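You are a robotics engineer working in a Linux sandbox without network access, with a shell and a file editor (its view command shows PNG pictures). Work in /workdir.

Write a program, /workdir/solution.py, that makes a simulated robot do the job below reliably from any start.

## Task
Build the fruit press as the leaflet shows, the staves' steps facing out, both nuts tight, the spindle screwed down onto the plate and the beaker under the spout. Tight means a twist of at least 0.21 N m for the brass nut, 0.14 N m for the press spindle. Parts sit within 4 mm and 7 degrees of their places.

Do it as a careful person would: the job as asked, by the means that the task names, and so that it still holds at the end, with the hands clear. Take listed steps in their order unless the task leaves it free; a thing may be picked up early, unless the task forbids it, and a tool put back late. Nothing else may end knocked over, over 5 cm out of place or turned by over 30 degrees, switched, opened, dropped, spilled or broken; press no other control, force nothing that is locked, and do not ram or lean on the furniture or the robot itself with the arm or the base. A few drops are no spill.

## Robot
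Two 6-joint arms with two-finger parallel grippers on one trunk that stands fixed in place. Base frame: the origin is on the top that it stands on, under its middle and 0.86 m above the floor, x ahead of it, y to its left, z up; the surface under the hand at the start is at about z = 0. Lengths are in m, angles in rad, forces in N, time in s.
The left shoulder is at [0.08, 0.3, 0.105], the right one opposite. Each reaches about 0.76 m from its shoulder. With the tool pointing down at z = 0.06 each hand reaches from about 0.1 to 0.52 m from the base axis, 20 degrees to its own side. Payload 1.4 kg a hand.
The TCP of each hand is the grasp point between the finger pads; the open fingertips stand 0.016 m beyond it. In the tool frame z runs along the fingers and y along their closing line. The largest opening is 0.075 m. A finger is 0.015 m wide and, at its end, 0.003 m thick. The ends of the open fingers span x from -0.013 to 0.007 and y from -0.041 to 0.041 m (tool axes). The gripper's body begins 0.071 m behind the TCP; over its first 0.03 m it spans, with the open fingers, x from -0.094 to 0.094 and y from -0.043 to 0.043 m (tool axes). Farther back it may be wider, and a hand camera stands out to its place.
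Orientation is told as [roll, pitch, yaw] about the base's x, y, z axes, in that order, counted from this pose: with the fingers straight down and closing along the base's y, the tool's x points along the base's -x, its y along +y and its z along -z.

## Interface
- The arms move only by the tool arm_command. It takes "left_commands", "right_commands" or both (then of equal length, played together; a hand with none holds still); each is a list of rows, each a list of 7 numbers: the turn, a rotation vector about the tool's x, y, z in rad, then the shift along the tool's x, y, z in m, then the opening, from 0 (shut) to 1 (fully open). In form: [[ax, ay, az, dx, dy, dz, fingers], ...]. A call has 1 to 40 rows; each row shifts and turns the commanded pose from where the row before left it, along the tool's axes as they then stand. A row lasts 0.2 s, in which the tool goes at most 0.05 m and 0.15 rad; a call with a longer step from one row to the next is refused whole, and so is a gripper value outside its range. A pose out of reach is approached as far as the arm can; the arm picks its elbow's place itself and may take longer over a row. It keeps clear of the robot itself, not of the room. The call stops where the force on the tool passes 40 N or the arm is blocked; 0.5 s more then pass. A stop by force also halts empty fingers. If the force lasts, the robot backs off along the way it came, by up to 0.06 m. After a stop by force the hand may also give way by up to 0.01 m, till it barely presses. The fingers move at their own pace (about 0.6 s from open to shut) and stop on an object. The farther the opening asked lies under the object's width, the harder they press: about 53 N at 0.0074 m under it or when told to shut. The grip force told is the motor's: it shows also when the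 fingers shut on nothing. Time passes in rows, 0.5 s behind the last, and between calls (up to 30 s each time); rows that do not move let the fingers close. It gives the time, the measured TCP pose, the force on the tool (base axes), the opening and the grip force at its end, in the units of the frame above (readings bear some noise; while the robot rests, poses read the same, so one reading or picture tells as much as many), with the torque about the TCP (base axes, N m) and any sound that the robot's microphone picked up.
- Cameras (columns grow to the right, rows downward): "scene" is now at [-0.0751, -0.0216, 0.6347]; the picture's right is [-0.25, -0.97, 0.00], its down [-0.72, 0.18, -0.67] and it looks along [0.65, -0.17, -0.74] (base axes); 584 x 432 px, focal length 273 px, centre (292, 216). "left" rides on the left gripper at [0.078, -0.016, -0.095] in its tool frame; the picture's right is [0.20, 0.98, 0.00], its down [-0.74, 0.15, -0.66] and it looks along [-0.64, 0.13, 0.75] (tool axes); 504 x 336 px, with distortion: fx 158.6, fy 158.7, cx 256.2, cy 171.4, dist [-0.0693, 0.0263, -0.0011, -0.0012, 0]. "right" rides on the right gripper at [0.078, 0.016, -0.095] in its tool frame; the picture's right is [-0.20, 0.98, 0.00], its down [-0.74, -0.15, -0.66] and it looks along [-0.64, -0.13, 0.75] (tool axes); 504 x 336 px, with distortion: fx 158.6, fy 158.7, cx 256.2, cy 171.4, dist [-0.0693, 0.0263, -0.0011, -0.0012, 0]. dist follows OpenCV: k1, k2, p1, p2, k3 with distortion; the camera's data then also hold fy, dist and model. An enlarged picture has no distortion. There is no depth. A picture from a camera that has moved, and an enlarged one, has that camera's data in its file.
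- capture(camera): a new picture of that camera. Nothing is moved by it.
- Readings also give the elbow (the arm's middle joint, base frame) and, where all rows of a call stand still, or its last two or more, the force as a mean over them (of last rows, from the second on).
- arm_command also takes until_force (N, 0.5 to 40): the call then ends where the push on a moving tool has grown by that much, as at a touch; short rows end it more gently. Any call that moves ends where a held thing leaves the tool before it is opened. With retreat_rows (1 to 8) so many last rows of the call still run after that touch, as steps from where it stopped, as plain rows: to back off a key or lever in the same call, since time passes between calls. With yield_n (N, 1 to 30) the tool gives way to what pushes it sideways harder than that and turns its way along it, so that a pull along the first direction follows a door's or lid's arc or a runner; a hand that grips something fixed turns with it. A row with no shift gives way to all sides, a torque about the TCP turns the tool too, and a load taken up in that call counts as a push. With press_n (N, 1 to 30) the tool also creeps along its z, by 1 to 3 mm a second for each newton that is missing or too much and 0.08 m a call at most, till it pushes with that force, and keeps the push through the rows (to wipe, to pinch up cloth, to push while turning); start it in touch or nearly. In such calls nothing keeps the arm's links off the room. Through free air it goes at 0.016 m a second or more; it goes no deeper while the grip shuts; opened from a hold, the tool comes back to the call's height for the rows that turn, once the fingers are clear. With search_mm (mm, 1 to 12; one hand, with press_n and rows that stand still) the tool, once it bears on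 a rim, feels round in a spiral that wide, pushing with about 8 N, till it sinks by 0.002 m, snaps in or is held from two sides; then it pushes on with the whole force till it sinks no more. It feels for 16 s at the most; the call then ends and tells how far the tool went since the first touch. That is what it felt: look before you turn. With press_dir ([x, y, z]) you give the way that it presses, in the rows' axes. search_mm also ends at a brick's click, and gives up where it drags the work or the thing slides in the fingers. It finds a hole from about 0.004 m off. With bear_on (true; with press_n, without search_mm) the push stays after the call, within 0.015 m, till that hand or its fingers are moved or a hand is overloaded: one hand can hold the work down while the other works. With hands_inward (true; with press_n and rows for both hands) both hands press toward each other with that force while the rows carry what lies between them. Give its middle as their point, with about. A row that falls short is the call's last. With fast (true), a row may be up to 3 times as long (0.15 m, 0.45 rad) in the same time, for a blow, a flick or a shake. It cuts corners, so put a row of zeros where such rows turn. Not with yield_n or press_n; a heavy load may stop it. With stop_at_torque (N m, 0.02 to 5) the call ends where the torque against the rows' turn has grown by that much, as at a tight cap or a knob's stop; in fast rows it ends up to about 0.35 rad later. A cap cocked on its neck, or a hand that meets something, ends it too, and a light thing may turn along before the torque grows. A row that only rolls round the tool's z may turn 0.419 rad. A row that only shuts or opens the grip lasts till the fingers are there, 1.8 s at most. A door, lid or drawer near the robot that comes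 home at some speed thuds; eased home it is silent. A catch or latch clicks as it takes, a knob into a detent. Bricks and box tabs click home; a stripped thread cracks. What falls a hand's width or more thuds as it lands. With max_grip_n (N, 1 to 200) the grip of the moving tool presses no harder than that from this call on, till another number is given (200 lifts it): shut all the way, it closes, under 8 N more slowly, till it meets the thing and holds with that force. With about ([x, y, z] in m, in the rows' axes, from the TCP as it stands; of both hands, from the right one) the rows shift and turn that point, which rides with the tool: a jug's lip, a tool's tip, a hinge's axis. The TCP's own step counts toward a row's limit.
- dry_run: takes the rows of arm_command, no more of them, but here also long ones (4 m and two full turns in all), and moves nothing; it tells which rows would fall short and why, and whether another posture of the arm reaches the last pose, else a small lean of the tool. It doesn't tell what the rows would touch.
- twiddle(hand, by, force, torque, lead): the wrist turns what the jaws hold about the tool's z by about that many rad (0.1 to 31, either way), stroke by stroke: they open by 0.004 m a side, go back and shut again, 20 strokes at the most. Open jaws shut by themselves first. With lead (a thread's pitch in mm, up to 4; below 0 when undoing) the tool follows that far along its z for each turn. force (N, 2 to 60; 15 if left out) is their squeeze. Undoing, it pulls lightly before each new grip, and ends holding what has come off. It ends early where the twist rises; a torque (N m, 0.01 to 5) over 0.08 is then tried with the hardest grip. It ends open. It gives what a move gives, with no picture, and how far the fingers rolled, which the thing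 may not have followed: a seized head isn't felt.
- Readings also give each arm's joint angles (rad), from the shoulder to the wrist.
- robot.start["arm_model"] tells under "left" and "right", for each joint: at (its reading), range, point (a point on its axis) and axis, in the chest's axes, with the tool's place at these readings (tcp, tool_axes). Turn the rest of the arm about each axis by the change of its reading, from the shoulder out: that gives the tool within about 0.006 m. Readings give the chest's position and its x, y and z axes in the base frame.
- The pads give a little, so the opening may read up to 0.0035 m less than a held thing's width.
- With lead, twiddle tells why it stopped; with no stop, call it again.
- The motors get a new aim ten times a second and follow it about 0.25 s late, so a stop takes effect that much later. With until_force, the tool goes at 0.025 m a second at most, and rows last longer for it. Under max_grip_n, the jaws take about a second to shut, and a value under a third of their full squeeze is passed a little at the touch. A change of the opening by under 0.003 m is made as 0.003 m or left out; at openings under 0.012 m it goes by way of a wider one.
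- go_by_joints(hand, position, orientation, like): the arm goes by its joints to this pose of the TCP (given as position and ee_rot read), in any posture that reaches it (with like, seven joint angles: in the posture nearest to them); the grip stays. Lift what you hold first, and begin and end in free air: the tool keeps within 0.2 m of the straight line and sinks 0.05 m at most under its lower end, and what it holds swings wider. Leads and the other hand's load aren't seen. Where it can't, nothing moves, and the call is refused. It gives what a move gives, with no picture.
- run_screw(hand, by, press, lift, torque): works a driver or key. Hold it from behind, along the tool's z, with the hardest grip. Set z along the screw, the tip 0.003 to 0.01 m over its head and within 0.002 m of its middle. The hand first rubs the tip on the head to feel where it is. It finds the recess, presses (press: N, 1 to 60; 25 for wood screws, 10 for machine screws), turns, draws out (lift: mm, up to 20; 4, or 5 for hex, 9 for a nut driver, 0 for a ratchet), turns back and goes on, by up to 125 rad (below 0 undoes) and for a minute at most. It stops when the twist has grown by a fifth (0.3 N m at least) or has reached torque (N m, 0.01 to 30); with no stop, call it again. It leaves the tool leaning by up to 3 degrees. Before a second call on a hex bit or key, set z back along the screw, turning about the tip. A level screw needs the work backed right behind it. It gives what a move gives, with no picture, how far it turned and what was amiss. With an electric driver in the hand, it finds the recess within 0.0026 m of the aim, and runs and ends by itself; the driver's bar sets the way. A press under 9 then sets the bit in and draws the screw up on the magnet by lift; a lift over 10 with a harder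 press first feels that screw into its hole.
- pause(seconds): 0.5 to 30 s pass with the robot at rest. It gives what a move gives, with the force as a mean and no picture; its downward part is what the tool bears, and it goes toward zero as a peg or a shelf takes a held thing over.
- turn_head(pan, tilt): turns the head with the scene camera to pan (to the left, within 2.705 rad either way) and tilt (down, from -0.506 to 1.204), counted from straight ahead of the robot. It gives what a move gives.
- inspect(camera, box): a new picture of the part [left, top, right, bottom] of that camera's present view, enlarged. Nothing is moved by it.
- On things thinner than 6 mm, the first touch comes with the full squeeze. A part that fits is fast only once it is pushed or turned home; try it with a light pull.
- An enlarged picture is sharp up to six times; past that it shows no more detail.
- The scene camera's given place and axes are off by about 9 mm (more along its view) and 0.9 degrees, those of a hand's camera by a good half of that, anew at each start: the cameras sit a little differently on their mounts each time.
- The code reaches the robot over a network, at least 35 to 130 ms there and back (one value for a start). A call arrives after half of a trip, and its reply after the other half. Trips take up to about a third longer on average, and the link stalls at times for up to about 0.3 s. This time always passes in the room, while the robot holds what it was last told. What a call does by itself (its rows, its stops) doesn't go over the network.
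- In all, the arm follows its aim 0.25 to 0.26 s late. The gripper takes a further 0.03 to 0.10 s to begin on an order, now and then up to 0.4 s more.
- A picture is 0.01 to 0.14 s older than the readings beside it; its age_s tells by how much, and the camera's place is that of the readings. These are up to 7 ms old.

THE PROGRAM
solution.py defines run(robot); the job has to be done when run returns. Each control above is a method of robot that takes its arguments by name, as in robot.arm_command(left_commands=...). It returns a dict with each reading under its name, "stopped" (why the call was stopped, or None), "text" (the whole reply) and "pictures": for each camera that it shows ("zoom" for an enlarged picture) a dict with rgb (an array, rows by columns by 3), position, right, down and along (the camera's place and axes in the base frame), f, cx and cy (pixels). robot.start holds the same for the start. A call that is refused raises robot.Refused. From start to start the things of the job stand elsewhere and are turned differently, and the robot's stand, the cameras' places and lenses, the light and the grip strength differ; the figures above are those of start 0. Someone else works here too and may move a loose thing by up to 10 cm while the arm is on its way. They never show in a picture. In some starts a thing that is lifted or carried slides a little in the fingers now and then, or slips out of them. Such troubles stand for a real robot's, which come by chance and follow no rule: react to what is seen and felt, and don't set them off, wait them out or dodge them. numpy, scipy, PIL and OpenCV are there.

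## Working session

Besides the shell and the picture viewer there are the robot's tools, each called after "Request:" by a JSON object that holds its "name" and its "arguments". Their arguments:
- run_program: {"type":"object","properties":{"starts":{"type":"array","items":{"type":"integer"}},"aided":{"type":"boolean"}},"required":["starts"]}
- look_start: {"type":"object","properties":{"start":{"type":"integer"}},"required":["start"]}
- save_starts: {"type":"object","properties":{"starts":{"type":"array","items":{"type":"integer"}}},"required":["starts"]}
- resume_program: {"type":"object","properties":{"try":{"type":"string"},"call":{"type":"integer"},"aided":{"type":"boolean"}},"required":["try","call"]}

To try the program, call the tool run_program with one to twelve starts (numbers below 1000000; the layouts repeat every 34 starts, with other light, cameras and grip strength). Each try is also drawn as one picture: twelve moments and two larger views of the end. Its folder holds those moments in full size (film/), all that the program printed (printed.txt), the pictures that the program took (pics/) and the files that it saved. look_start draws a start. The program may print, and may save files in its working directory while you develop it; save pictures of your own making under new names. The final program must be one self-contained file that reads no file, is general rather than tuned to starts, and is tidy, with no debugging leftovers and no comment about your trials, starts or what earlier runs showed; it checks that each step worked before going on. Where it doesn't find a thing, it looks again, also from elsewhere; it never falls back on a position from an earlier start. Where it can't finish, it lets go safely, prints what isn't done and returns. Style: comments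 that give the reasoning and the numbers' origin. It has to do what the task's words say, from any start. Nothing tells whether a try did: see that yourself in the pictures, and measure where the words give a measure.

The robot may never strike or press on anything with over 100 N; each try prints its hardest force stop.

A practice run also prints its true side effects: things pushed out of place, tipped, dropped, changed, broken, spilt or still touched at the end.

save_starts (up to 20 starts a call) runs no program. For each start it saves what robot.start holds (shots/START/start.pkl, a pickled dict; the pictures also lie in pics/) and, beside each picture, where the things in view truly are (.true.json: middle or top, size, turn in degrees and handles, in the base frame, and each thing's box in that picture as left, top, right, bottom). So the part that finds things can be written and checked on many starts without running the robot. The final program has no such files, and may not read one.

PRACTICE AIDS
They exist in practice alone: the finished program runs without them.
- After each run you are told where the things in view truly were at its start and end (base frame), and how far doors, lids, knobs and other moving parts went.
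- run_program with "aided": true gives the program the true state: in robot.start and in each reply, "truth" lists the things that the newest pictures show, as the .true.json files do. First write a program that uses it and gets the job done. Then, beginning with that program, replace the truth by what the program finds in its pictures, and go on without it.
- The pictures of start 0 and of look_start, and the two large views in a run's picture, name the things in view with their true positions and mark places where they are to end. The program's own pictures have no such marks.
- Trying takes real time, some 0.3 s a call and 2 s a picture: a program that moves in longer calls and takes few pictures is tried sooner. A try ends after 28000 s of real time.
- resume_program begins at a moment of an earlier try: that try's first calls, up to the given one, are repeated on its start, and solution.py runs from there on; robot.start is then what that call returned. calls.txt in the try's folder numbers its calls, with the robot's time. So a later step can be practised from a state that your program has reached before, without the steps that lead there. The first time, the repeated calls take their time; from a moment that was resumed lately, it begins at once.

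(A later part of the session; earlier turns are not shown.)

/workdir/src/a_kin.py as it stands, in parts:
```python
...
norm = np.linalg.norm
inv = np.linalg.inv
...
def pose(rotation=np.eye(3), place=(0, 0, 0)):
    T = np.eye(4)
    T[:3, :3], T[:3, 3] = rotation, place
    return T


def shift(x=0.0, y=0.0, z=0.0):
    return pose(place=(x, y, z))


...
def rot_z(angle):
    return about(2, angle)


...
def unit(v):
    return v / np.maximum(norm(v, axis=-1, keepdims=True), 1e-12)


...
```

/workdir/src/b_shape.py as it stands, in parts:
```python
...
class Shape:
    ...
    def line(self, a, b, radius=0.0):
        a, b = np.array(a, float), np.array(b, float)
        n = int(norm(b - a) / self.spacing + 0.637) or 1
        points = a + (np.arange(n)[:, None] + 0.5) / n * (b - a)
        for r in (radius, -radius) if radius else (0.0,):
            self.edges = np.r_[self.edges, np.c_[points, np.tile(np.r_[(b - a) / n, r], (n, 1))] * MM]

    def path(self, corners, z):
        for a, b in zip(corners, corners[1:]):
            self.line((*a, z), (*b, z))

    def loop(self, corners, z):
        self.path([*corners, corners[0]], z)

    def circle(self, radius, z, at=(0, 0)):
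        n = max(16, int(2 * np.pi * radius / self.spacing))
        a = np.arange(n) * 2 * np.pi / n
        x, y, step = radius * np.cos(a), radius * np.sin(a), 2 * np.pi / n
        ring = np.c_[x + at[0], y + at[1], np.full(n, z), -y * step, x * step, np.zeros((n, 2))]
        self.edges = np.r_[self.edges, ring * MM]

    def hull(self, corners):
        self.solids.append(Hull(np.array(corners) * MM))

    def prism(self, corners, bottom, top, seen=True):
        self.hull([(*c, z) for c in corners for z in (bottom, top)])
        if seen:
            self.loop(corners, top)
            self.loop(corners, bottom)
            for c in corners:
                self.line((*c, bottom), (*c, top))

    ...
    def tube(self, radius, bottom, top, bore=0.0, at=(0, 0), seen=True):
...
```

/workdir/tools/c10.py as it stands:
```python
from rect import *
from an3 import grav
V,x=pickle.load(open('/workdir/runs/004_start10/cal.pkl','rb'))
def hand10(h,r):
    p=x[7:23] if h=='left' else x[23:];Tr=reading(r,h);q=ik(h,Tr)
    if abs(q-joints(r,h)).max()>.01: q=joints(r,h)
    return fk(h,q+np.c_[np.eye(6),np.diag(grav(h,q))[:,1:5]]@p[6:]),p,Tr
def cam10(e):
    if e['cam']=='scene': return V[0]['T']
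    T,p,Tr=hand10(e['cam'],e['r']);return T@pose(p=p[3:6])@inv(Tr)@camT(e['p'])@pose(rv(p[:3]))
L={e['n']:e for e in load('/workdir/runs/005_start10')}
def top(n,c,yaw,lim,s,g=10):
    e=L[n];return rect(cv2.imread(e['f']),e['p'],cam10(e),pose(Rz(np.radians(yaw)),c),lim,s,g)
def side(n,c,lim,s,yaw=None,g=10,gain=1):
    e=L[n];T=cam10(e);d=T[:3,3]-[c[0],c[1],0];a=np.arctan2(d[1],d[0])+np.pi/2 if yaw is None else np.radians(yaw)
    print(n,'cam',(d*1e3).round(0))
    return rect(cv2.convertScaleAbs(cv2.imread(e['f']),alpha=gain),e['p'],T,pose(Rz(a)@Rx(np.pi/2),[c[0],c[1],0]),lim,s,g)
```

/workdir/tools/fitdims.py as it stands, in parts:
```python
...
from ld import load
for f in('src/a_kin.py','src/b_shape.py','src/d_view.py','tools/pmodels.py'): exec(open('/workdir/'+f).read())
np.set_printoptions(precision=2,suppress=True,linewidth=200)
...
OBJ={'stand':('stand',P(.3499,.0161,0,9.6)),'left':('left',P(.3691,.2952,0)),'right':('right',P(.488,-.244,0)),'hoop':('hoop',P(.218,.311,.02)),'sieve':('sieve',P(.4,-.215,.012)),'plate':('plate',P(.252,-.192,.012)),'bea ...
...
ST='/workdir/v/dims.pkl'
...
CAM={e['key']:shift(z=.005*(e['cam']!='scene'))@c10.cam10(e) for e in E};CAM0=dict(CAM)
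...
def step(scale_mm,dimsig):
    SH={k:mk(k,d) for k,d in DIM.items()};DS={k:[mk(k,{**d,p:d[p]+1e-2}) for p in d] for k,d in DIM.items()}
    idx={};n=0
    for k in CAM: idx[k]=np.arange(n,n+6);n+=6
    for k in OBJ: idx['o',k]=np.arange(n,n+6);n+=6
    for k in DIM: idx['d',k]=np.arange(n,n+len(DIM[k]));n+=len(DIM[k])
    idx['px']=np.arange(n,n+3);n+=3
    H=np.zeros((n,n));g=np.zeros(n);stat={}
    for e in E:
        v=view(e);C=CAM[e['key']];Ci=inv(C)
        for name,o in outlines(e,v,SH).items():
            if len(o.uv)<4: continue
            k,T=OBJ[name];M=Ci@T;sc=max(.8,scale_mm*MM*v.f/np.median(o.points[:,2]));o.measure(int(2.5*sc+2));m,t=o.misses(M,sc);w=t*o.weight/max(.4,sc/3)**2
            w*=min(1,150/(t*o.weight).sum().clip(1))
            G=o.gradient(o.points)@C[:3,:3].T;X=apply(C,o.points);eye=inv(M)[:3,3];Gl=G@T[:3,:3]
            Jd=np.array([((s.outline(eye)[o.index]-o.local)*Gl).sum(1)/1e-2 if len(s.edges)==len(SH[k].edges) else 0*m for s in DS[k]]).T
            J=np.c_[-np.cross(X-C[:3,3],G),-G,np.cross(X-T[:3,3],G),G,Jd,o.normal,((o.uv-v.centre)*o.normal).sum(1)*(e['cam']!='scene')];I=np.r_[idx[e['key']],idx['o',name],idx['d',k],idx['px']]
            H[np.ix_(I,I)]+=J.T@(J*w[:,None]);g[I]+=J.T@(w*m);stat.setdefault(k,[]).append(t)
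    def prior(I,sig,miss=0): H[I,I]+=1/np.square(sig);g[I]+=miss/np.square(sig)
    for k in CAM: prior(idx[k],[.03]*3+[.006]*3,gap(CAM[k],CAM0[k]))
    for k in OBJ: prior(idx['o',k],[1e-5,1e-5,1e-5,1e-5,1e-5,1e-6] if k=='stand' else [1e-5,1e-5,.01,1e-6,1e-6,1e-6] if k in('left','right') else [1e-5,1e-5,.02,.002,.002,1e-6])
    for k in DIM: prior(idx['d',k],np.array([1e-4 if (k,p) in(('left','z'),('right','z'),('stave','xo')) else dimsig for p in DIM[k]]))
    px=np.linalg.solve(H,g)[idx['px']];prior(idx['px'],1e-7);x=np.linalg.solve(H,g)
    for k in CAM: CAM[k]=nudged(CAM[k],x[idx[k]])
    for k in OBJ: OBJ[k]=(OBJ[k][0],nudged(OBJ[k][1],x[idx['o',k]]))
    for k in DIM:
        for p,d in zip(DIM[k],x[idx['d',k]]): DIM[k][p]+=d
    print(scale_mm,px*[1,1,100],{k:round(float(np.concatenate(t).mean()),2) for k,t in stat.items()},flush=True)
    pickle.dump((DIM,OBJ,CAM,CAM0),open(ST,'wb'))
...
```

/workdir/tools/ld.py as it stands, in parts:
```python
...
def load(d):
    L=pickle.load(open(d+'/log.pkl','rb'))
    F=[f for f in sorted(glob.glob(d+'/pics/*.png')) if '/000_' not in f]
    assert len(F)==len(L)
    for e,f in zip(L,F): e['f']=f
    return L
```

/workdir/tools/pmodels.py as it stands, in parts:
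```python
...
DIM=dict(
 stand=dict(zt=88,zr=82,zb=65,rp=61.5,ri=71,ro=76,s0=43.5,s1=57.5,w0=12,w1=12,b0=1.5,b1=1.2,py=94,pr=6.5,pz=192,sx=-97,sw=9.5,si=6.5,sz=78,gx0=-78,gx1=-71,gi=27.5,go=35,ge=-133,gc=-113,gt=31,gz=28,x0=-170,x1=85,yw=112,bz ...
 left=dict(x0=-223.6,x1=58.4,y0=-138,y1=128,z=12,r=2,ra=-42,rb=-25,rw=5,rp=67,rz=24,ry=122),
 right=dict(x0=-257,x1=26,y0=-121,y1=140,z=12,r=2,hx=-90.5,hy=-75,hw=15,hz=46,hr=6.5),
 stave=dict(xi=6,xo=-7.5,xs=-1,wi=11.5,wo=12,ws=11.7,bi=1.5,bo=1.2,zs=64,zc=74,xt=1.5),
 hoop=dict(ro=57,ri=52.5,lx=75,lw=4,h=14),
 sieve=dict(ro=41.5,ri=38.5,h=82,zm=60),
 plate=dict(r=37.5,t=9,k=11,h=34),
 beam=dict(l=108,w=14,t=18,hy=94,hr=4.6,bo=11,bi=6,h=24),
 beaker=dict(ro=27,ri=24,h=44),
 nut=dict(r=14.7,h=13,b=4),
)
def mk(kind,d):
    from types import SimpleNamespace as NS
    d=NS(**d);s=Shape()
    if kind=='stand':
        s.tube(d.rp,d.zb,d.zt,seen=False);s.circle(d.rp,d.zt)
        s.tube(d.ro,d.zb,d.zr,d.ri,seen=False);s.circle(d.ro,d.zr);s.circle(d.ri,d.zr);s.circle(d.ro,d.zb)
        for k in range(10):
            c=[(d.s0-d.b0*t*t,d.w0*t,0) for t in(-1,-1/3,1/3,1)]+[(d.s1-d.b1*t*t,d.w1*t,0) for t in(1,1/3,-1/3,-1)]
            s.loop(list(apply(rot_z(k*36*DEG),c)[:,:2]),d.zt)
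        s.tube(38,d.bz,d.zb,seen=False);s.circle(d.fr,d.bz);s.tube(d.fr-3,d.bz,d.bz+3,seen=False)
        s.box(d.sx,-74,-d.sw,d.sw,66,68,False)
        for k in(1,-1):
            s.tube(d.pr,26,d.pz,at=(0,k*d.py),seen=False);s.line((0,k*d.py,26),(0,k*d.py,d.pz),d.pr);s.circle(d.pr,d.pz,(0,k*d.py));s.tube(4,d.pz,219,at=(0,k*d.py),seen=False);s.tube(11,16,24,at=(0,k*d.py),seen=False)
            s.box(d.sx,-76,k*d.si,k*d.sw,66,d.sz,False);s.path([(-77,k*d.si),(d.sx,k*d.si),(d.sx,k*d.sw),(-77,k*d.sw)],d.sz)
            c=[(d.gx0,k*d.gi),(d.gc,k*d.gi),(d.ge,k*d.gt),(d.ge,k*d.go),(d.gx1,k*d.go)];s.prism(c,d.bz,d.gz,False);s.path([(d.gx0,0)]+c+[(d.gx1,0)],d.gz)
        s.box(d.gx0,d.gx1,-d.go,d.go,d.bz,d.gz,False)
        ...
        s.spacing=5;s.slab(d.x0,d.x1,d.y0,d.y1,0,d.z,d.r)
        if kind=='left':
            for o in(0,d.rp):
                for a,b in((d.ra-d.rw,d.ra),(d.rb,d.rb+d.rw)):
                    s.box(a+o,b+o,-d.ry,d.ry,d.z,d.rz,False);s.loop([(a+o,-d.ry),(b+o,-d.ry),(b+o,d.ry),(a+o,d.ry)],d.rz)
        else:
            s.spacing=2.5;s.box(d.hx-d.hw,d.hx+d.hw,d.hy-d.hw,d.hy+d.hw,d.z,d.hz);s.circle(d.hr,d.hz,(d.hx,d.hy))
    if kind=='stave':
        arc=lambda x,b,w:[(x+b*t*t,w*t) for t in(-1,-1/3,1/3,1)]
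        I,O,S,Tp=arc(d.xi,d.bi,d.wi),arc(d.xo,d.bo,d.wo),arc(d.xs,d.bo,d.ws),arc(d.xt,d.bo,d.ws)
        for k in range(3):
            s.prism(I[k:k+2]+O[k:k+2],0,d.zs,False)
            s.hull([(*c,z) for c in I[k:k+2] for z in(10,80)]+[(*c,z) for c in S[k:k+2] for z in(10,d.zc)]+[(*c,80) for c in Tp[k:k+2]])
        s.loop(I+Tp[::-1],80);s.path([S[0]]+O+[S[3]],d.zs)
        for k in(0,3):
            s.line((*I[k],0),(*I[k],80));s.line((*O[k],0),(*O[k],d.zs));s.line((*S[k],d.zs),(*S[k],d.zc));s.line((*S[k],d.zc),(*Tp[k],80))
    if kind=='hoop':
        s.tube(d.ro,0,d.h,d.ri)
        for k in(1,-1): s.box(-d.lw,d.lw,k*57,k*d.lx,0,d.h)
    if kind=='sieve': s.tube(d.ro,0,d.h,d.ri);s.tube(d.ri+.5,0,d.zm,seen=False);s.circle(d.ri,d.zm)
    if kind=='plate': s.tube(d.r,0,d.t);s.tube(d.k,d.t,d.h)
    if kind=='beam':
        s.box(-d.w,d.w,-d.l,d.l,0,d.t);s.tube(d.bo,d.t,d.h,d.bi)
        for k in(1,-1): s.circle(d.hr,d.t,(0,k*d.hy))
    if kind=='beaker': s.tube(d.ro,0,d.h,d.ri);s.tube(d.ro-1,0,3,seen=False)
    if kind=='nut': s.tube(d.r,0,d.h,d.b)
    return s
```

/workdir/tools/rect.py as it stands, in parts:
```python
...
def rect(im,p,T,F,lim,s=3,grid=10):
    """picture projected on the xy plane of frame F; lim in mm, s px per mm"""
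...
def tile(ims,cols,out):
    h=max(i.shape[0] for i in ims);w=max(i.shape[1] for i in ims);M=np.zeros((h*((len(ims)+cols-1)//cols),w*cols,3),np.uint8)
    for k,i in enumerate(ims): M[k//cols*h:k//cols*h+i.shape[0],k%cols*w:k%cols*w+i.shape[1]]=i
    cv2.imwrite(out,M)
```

View /workdir/v/a.png

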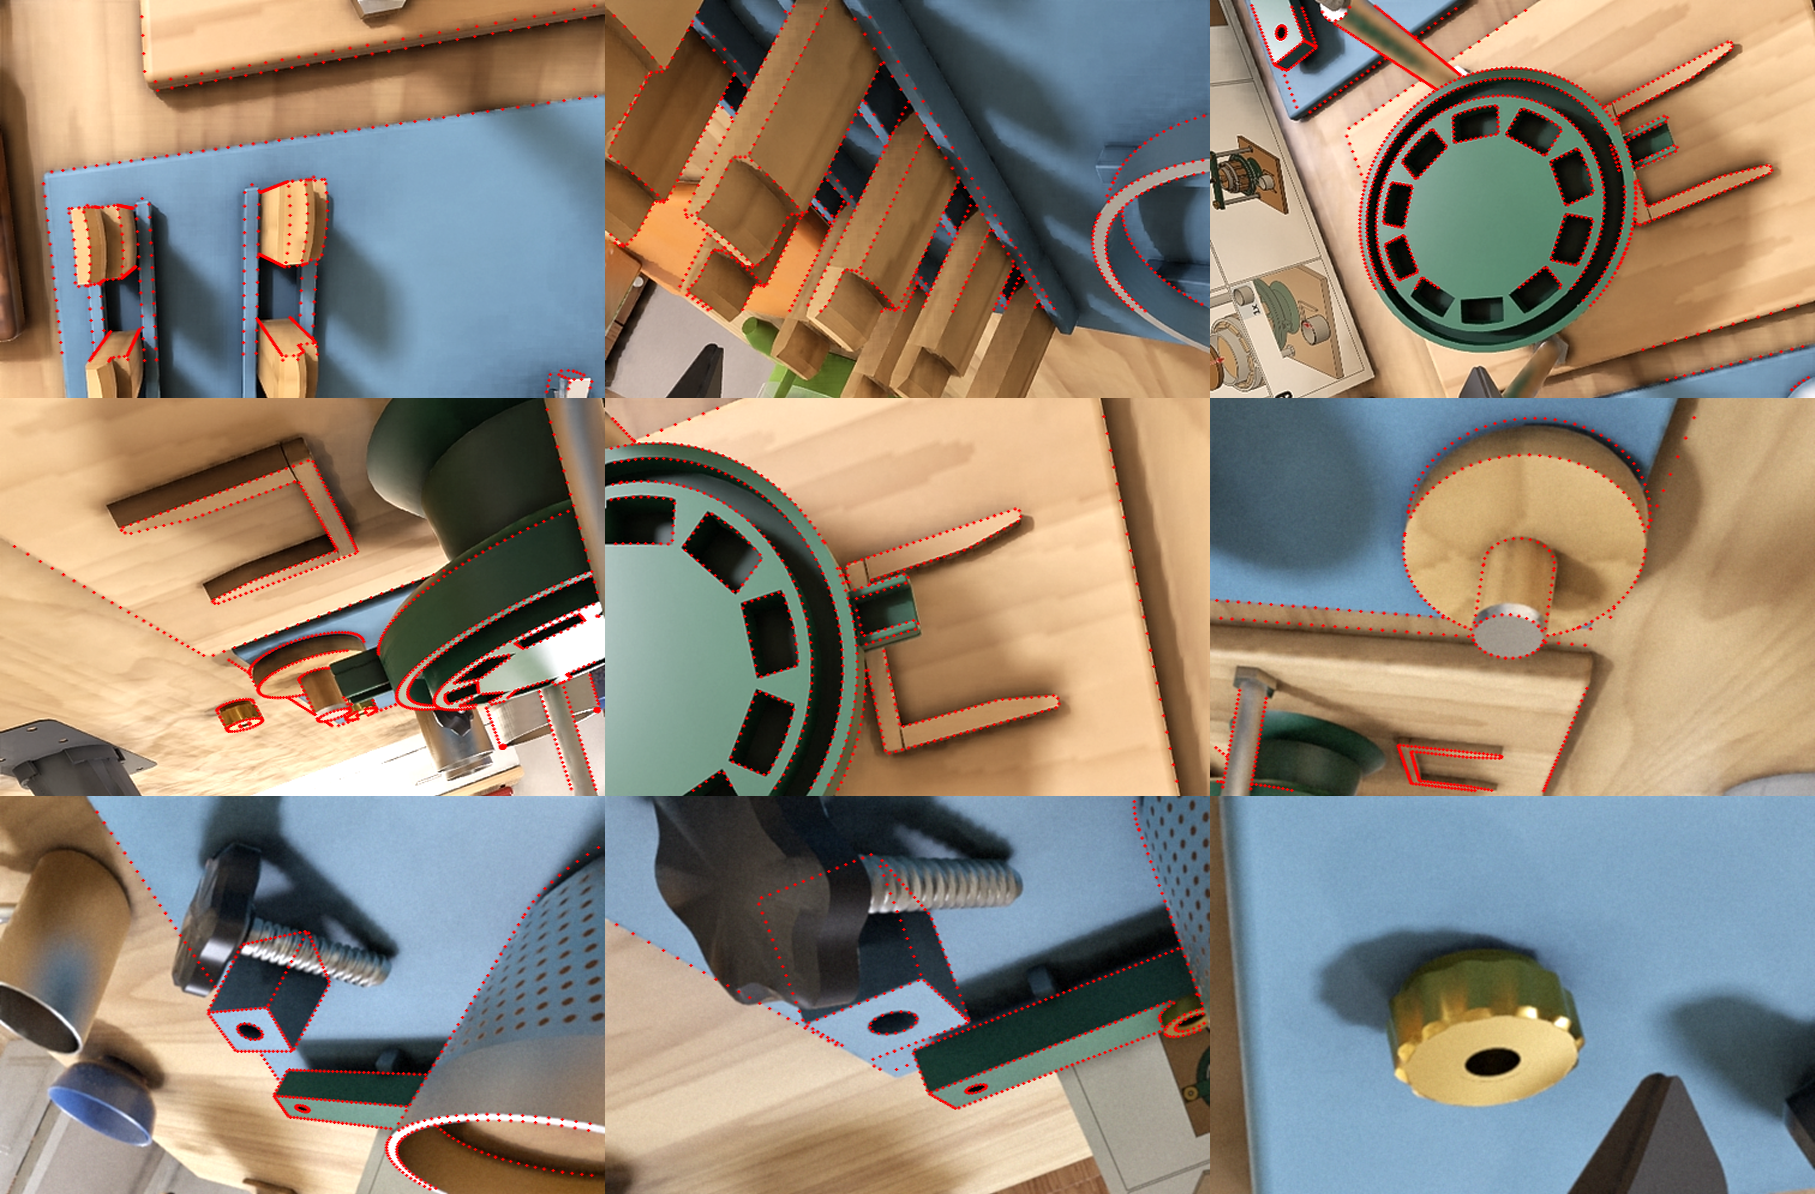

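```bash
cd /workdir; cat > /tmp/t.py <<'EOF'
import json,numpy as np
out=[]
for s in range(16):
    try: t=json.load(open(f'shots/{s}/pics/000_scene.true.json'))['things']
    except: continue
    P=np.array([o['centre'][:2] for o in t if o['name']=='oak stave'])
    if len(P)<10: continue
    A=np.array([[1,i//5-.5,2-i%5] for i in range(10)]);c=np.linalg.lstsq(A,P,rcond=None)[0];a=np.arctan2(-c[2,0],c[2,1]);R=np.array([[np.cos(a),np.sin(a)],[-np.sin(a),np.cos(a)]])
    g=lambda n:R@(np.array([o['centre'][:2] for o in t if o['name']==n][0])-c[0])*1e3
    try: out.append([np.linalg.norm(c[1])*1e3,np.linalg.norm(c[2])*1e3,*g('steel hoop'),*g('press beam'),*g('press stand'),t[0]['yaw']+90-np.degrees(a)])
    except: pass
np.set_printoptions(precision=1,suppress=True);print(np.array(out));np.set_printoptions(precision=2);print(np.mean(out,0))
EOF
python3 /tmp/t.py
cat > /tmp/m.py <<'EOF'
import sys;sys.path.insert(0,'tools')
from fitdims import *
from rect import tile,rect
N={e['n']:e for e in E if '005' in e['f'][:20]}
def R(n,F,lim,s,g=5,gain=1.3):
    e=N[n];print(n,(inv(F)@CAM[e['key']])[:3,3]*1e3);return rect(cv2.convertScaleAbs(cv2.imread(e['f']),alpha=gain),e['p'],CAM[e['key']],F,lim,s,g)
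def tri(obs):
    H=np.zeros((3,3));g=np.zeros(3)
    for n,u,v in obs:
        e=N[n];C=CAM[e['key']];d=unit(C[:3,:3]@[(u-e['p']['cx'])/e['p']['f'],(v-e['p']['cy'])/e['p']['f'],1]);A=np.eye(3)-np.outer(d,d);H+=A;g+=A@C[:3,3]
    return np.linalg.solve(H,g)
tip=tri([(104,290/.9,130/.9),(107,151/.9,159/.9),(110,246/.9,61/.9),(128,180/.9,217/.9)])
root=tri([(104,185/.9,103/.9),(107,250/.9,139/.9),(110,223/.9,178/.9),(128,332/.9,182/.9)])
print(tip,root,norm(root-tip));a=unit(root-tip)
def F(n):
    z=CAM[N[n]['key']][:3,3]-root;z=unit(z-a*(z@a));return pose(np.c_[a,np.cross(z,a),z],tip)
tile([R(n,F(n),[-10,90,-32,32],6,5,1.8) for n in(104,107,110)]+[R(23,OBJ['s4'][1]@shift(z=.08),[-15,15,-16,16],12,2),R(32,OBJ['s2'][1]@shift(z=.08),[-15,15,-16,16],12,2),R(122,OBJ['nut'][1]@shift(z=.0135),[-20,20,-18,18],10.5,2)],3,'v/a.png')
EOF
python3 /tmp/m.py
```

```text
[[  66.9   52.  -146.6   39.8   33.7 -544.5  -66.2 -270.     0.7]
 [  66.9   52.1 -146.7   40.1   32.1 -544.6 -122.6 -271.1   -1.6]
 [  66.9   52.  -146.4   40.6   32.4 -543.6  -97.6 -275.7    2.3]
 [  66.8   52.  -146.6   40.2   33.9 -543.8  -79.2 -272.3   -0.2]
 [  66.9   52.  -146.8   39.9   34.5 -544.7  -79.7 -278.3   -1.3]
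 [  67.2   52.  -146.6   40.2   32.8 -544.   -79.8 -271.9    0.1]
 [  67.2   52.  -146.6   40.1   34.1 -543.7  -78.5 -271.7    0.5]
 [  67.    52.  -146.3   39.7   34.  -544.3  -64.6 -266.9    0.3]
 [  67.1   52.2 -146.5   39.9   34.3 -544.1  -78.4 -272.2   -0. ]
 [  67.1   51.9 -146.8   40.1   29.9 -551.3 -106.8 -272.5    0.7]
 [  67.1   52.  -145.9   40.1   32.5 -543.7  -79.7 -272.     0. ]
 [  67.1   52.1 -146.2   39.9   37.2 -540.3  -78.4 -269.5    0.6]
 [  67.1   52.  -146.1   40.1   32.7 -544.7  -79.5 -272.3    0. ]
 [  66.3   51.9 -146.8   39.8   32.8 -544.2  -79.6 -272.1   -0.5]
 [  66.5   51.9 -146.3   40.3   58.4 -536.2  -60.2 -266.7    1.4]]
[  66.93   52.02 -146.48   40.06   35.02 -543.85  -82.05 -271.68    0.2 ]
[ 0.41 -0.3  -0.01] [ 0.37 -0.33  0.05] 0.07647787580374156
104 [201.29   0.   208.16]
107 [240.26   0.   134.47]
110 [326.45   0.    57.36]
23 [ 36.02  -4.53 204.89]
32 [ -2.42  19.25 169.4 ]
122 [ 77.71 127.34 207.38]
```

View /workdir/v/a.png

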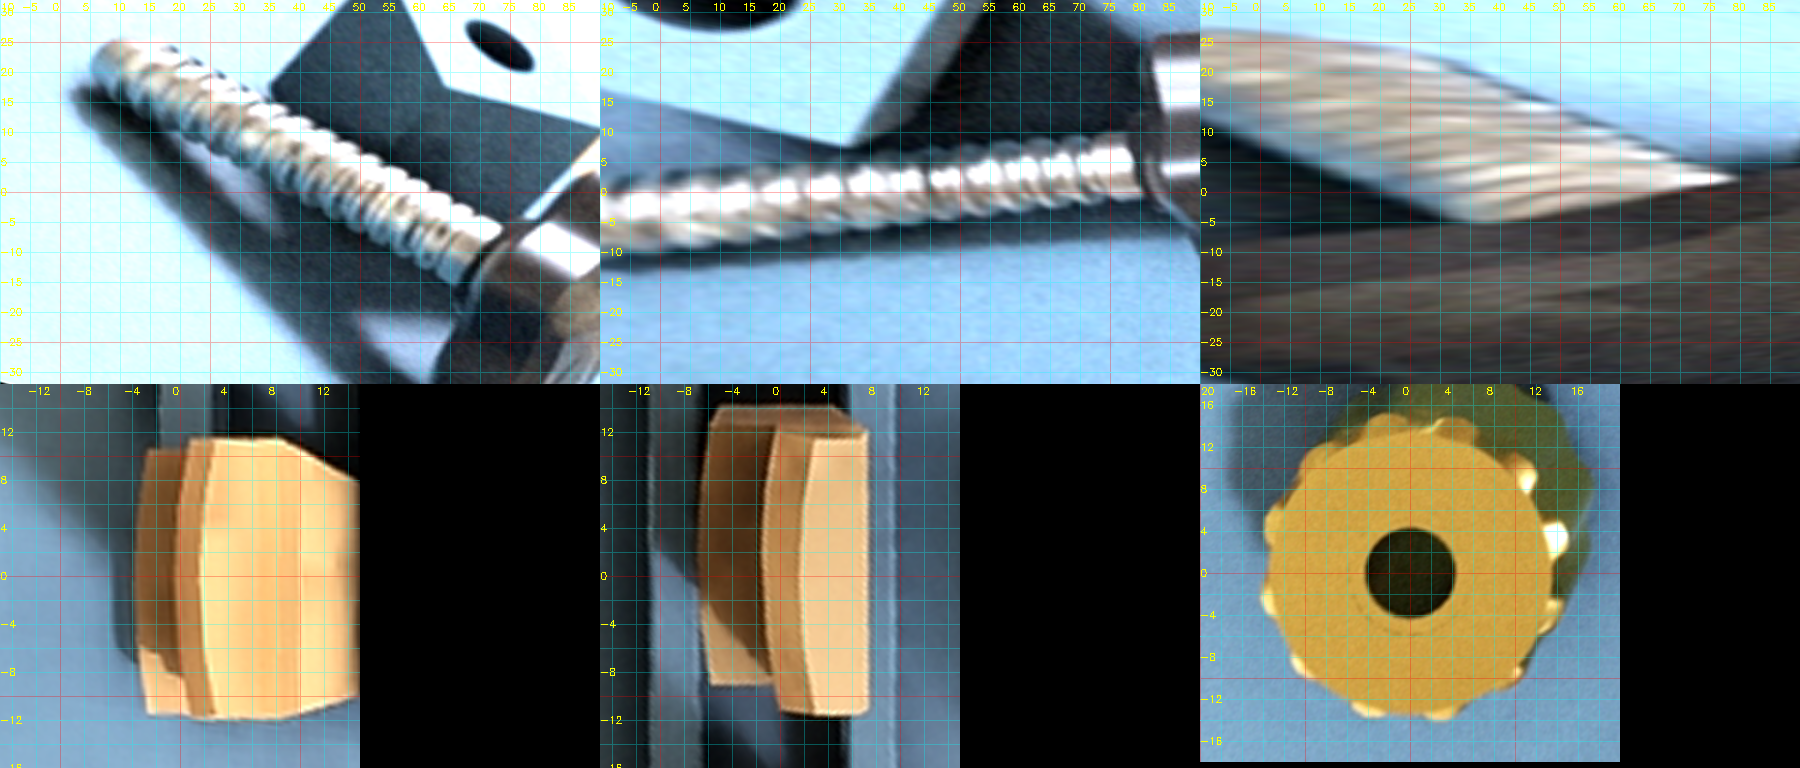

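```bash
cd /workdir; python3 - <<'EOF'
s=open('tools/pmodels.py').read()
a=s.index("        arc=lambda");b=s.index("    if kind=='hoop'")
s=s[:a]+'''        arc=lambda x:[(x+d.bo*t*t,d.wo*t) for t in(-1,-.5,0,.5,1)]
        I,O,S,Tp=[(d.xi,d.wo),(d.xi,-d.wo)],arc(d.xo),arc(d.xs),arc(d.xt)
        s.prism(I+O,0,d.zs,False)
        s.hull([(*c,z) for c in I for z in(10,80)]+[(*c,z) for c in S for z in(10,d.zc)]+[(*c,80) for c in Tp])
        s.loop(I+Tp,80);s.path([S[0]]+O+[S[-1]],d.zs)
        for k in(0,-1):
            s.line((*I[k],10),(*I[k],80));s.line((*O[k],10),(*O[k],d.zs));s.line((*S[k],d.zs),(*S[k],d.zc));s.line((*S[k],d.zc),(*Tp[k],80))
'''+s[b:]
s=s.replace("for t in(-1,-1/3,1/3,1)]+[(d.s1-d.b1*t*t,d.w1*t,0) for t in(1,1/3,-1/3,-1)]","for t in(-1,1)]+[(d.s1-d.b1*t*t,d.w1*t,0) for t in(1,.5,0,-.5,-1)]").replace("d.s0-d.b0*t*t","d.s0")
s=s.replace("s.tube(d.r,0,d.t);s.tube(d.k,d.t,d.h)","s.tube(d.r,d.c,d.t);s.tube(d.k,d.t,d.h)").replace("r=37.5,t=9,","r=37.5,c=2.5,t=9,")
s=s.replace("s.tube(d.r,0,d.h,d.b)","s.tube(d.r,0,d.h,d.b,seen=False);s.circle(d.r,d.h);s.circle(d.b,d.h);s.circle(d.r2,d.z0);s.line((0,0,1),(0,0,12),d.r2)").replace("r=14.7,h=13,","r=14.7,r2=14.2,z0=1,h=13,")
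open('tools/pmodels.py','w').write(s)
s=open('tools/fitdims.py').read()
s=s.replace("(('left','z'),('right','z'),('stave','xo'))","(('left','z'),('right','z'),('stave','xi'),('beam','l'),('left','rp'),('stand','yw'),('stand','b0'))")
s=s.replace("if k in('left','right') else","if k=='left' else [1e-5,1e-5,1e-4,3e-6,3e-6,1e-6] if k[1].isdigit() else")
open('tools/fitdims.py','w').write(s)
import sys;sys.path.insert(0,'tools')
from fitdims import *
k=1.0055;c=OBJ['stand'][1][:3,3].copy()
for D in DIM.values():
    for p in D: D[p]*=k
for T in CAM.values(): T[:3,3]=c+(T[:3,3]-c)*k
for _,T in OBJ.values(): T[:2,3]=(c+(T[:3,3]-c)*k)[:2]
S=np.array([OBJ['s%d'%i][1][:2,3] for i in range(10)]);d=S[0]+S[5]-S[4]-S[9];F=shift(*S.mean(0))@rot_z(np.arctan2(-d[0],d[1]));print(inv(OBJ['left'][1])@F*1e3)
OBJ['left']=('left',F)
for i in range(10): OBJ['s%d'%i]=('stave',F@shift((i//5-.5)*.067,(2-i%5)*.052,.012))
DIM['left'].update(z=12,rp=67);DIM['right'].update(z=12,r=2,y1=135,y0=-133);DIM['beam']['l']=108;DIM['stave'].update(xi=7.4,xo=-7.3,xs=-1,xt=2,wo=11.8)
DIM['stand'].update(x0=-170,x1=85,yw=112,br=3,bz=16,b0=0)
pickle.dump((DIM,OBJ,CAM,CAM),open(ST,'wb'))
EOF
time python3 tools/fitdims.py 1.5,.3 1.5,1 1,1 1,1 1,1 .7,1 .7,1 .7,1 .7,1 .7,1| tail -12; sed -i 's/(110,2/(113,2/g; s/for n in(104,107,110)\]+.*,3,/for n in(104,107,113,128)],2,/' /tmp/m.py; python3 /tmp/m.py
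```

```text
[[1000.     -0.04    0.03    0.63]
 [   0.04 1000.      0.01   -1.22]
 [  -0.03   -0.01 1000.      0.  ]
 [   0.      0.      0.   1000.  ]]
0.7 [ 0.1  -0.01 -0.04] {'stand': 0.69, 'left': 0.69, 'right': 0.54, 'hoop': 0.73, 'sieve': 0.59, 'plate': 0.69, 'beam': 0.64, 'beaker': 0.66, 'nut': 0.54, 'stave': 0.65}
stand zt=91.3 zr=86.2 zb=71.2 rp=63.1 ri=72.1 ro=76.9 s0=43.6 s1=58.4 w0=12.1 w1=12.0 b0=0.0 b1=1.1 py=93.1 pr=6.9 pz=191.4 sx=-95.3 sw=8.9 si=6.0 sz=79.7 gx0=-77.6 gx1=-70.3 gi=27.8 go=36.1 ge=-135.0 gc=-114.9 gt=31.9 gz=24.1 x0=-169.9 x1=85.1 yw=112.0 bz=17.7 br=3.4 fr=53.7
left x0=-223.3 x1=66.4 y0=-134.7 y1=134.4 z=12.0 r=2.2 ra=-42.2 rb=-24.5 rw=5.4 rp=67.0 rz=23.9 ry=118.0
right x0=-263.9 x1=23.0 y0=-132.8 y1=135.3 z=12.0 r=1.0 hx=-92.7 hy=-83.5 hw=16.8 hz=47.0 hr=6.6
stave xi=7.4 xo=-7.4 xs=-1.3 wi=12.1 wo=12.0 ws=11.9 bi=1.0 bo=1.2 zs=62.3 zc=75.4 xt=1.8
hoop ro=57.6 ri=53.2 lx=74.8 lw=3.8 h=14.1
sieve ro=41.6 ri=38.2 h=82.2 zm=62.7
plate r=37.6 c=3.1 t=10.2 k=11.1 h=34.2
beam l=108.0 w=14.2 t=17.8 hy=93.2 hr=4.3 bo=12.1 bi=7.4 h=24.0
beaker ro=27.0 ri=23.8 h=44.2
nut r=13.6 r2=14.5 z0=4.1 h=14.1 b=4.0
{'stand': [349.9, 16.0], 'left': [370.0, 295.6], 'right': [488.6, -245.6], 'hoop': [219.0, 311.6], 'sieve': [400.1, -215.4], 'plate': [251.4, -191.3], 'beam': [487.9, -244.1], 'beaker': [188.1, 171.6], 'nut': [275.5, -324.1], 'nut2': [187.0, -295.6], 's0': [320.2, 392.9], 's1': [328.6, 341.6], 's2': [337.0, 290.2], 's3': [345.3, 238.9], 's4': [353.7, 187.6], 's5': [386.3, 403.7], 's6': [394.7, 352.4], 's7': [403.1, 301.0], 's8': [411.5, 249.7], 's9': [419.9, 198.4]}
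[ 0.41 -0.3   0.01] [ 0.36 -0.34  0.03] 0.0664354907481701
104 [146.57   0.   239.27]
107 [143.56   0.   213.02]
113 [ 53.19   0.   270.65]
128 [144.21   0.   213.32]
real	3m45.222s
user	5m15.023s
sys	0m0.743s
```

View /workdir/v/a.png

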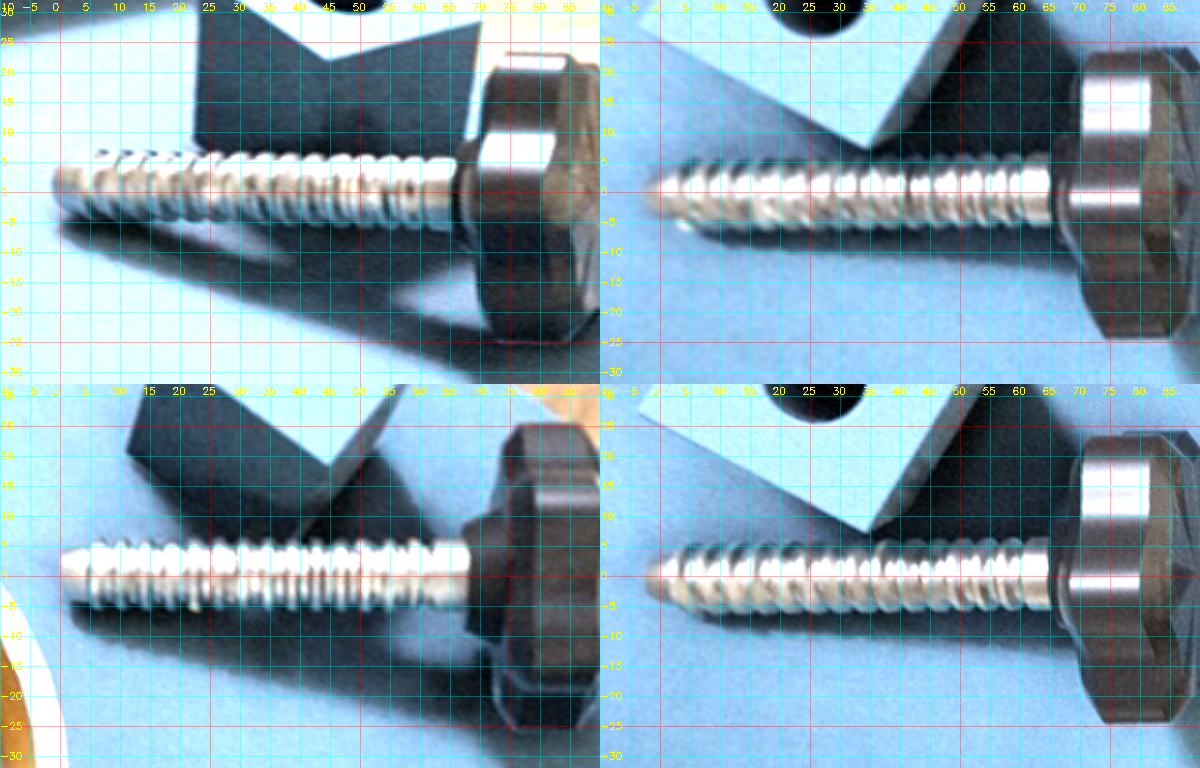

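```bash
cd /workdir
cat > /tmp/m.py <<'EOF'
import sys;sys.path.insert(0,'tools')
from c10 import *
def R(n,F,lim,s,g=10,gain=2):
    e=L[n];T=hand10('left',e['r'])[0];print(n,e['r']['left_width'],(inv(T)@cam10(e))[:3,3]*1e3);im=cv2.imread(e['f']);im=(255*(im/255.)**.6).astype('u1');return rect(im,e['p'],cam10(e),T@F,lim,s,g)
Y=lambda y:pose(np.array([[0,0,1],[1,0,0],[0,1,0.]]).T,[0,y,0])
X=lambda x:pose(np.array([[0,0,1],[0,1,0],[-1,0,0.]]).T,[x,0,0])
tile([R(131,Y(.0375),[-180,30,-100,100],2.8),R(145,Y(-.0375),[-180,30,-100,100],2.8),R(140,Y(0),[-300,30,-150,110],1.8),R(175,X(0),[-180,30,-90,90],2.8),R(150,X(-.08),[-180,30,-90,90],2.8),R(130,pose(p=(0,0,-.07)),[-110,100,-90,90],2.8)],3,'v/a.png')
EOF
python3 /tmp/m.py
```

```text
131 0.0749 [-298.0166 -310.2442   30.3713]
145 0.0744 [ -27.8536 -267.8988  -82.8989]
140 0.0 [ -28.6172 -268.2588  -81.3011]
175 0.0749 [262.1588 -27.7345 -78.9297]
150 0.0744 [-266.8853   22.937   -84.3263]
130 0.0749 [-22.4659 -14.1144 250.9285]
```

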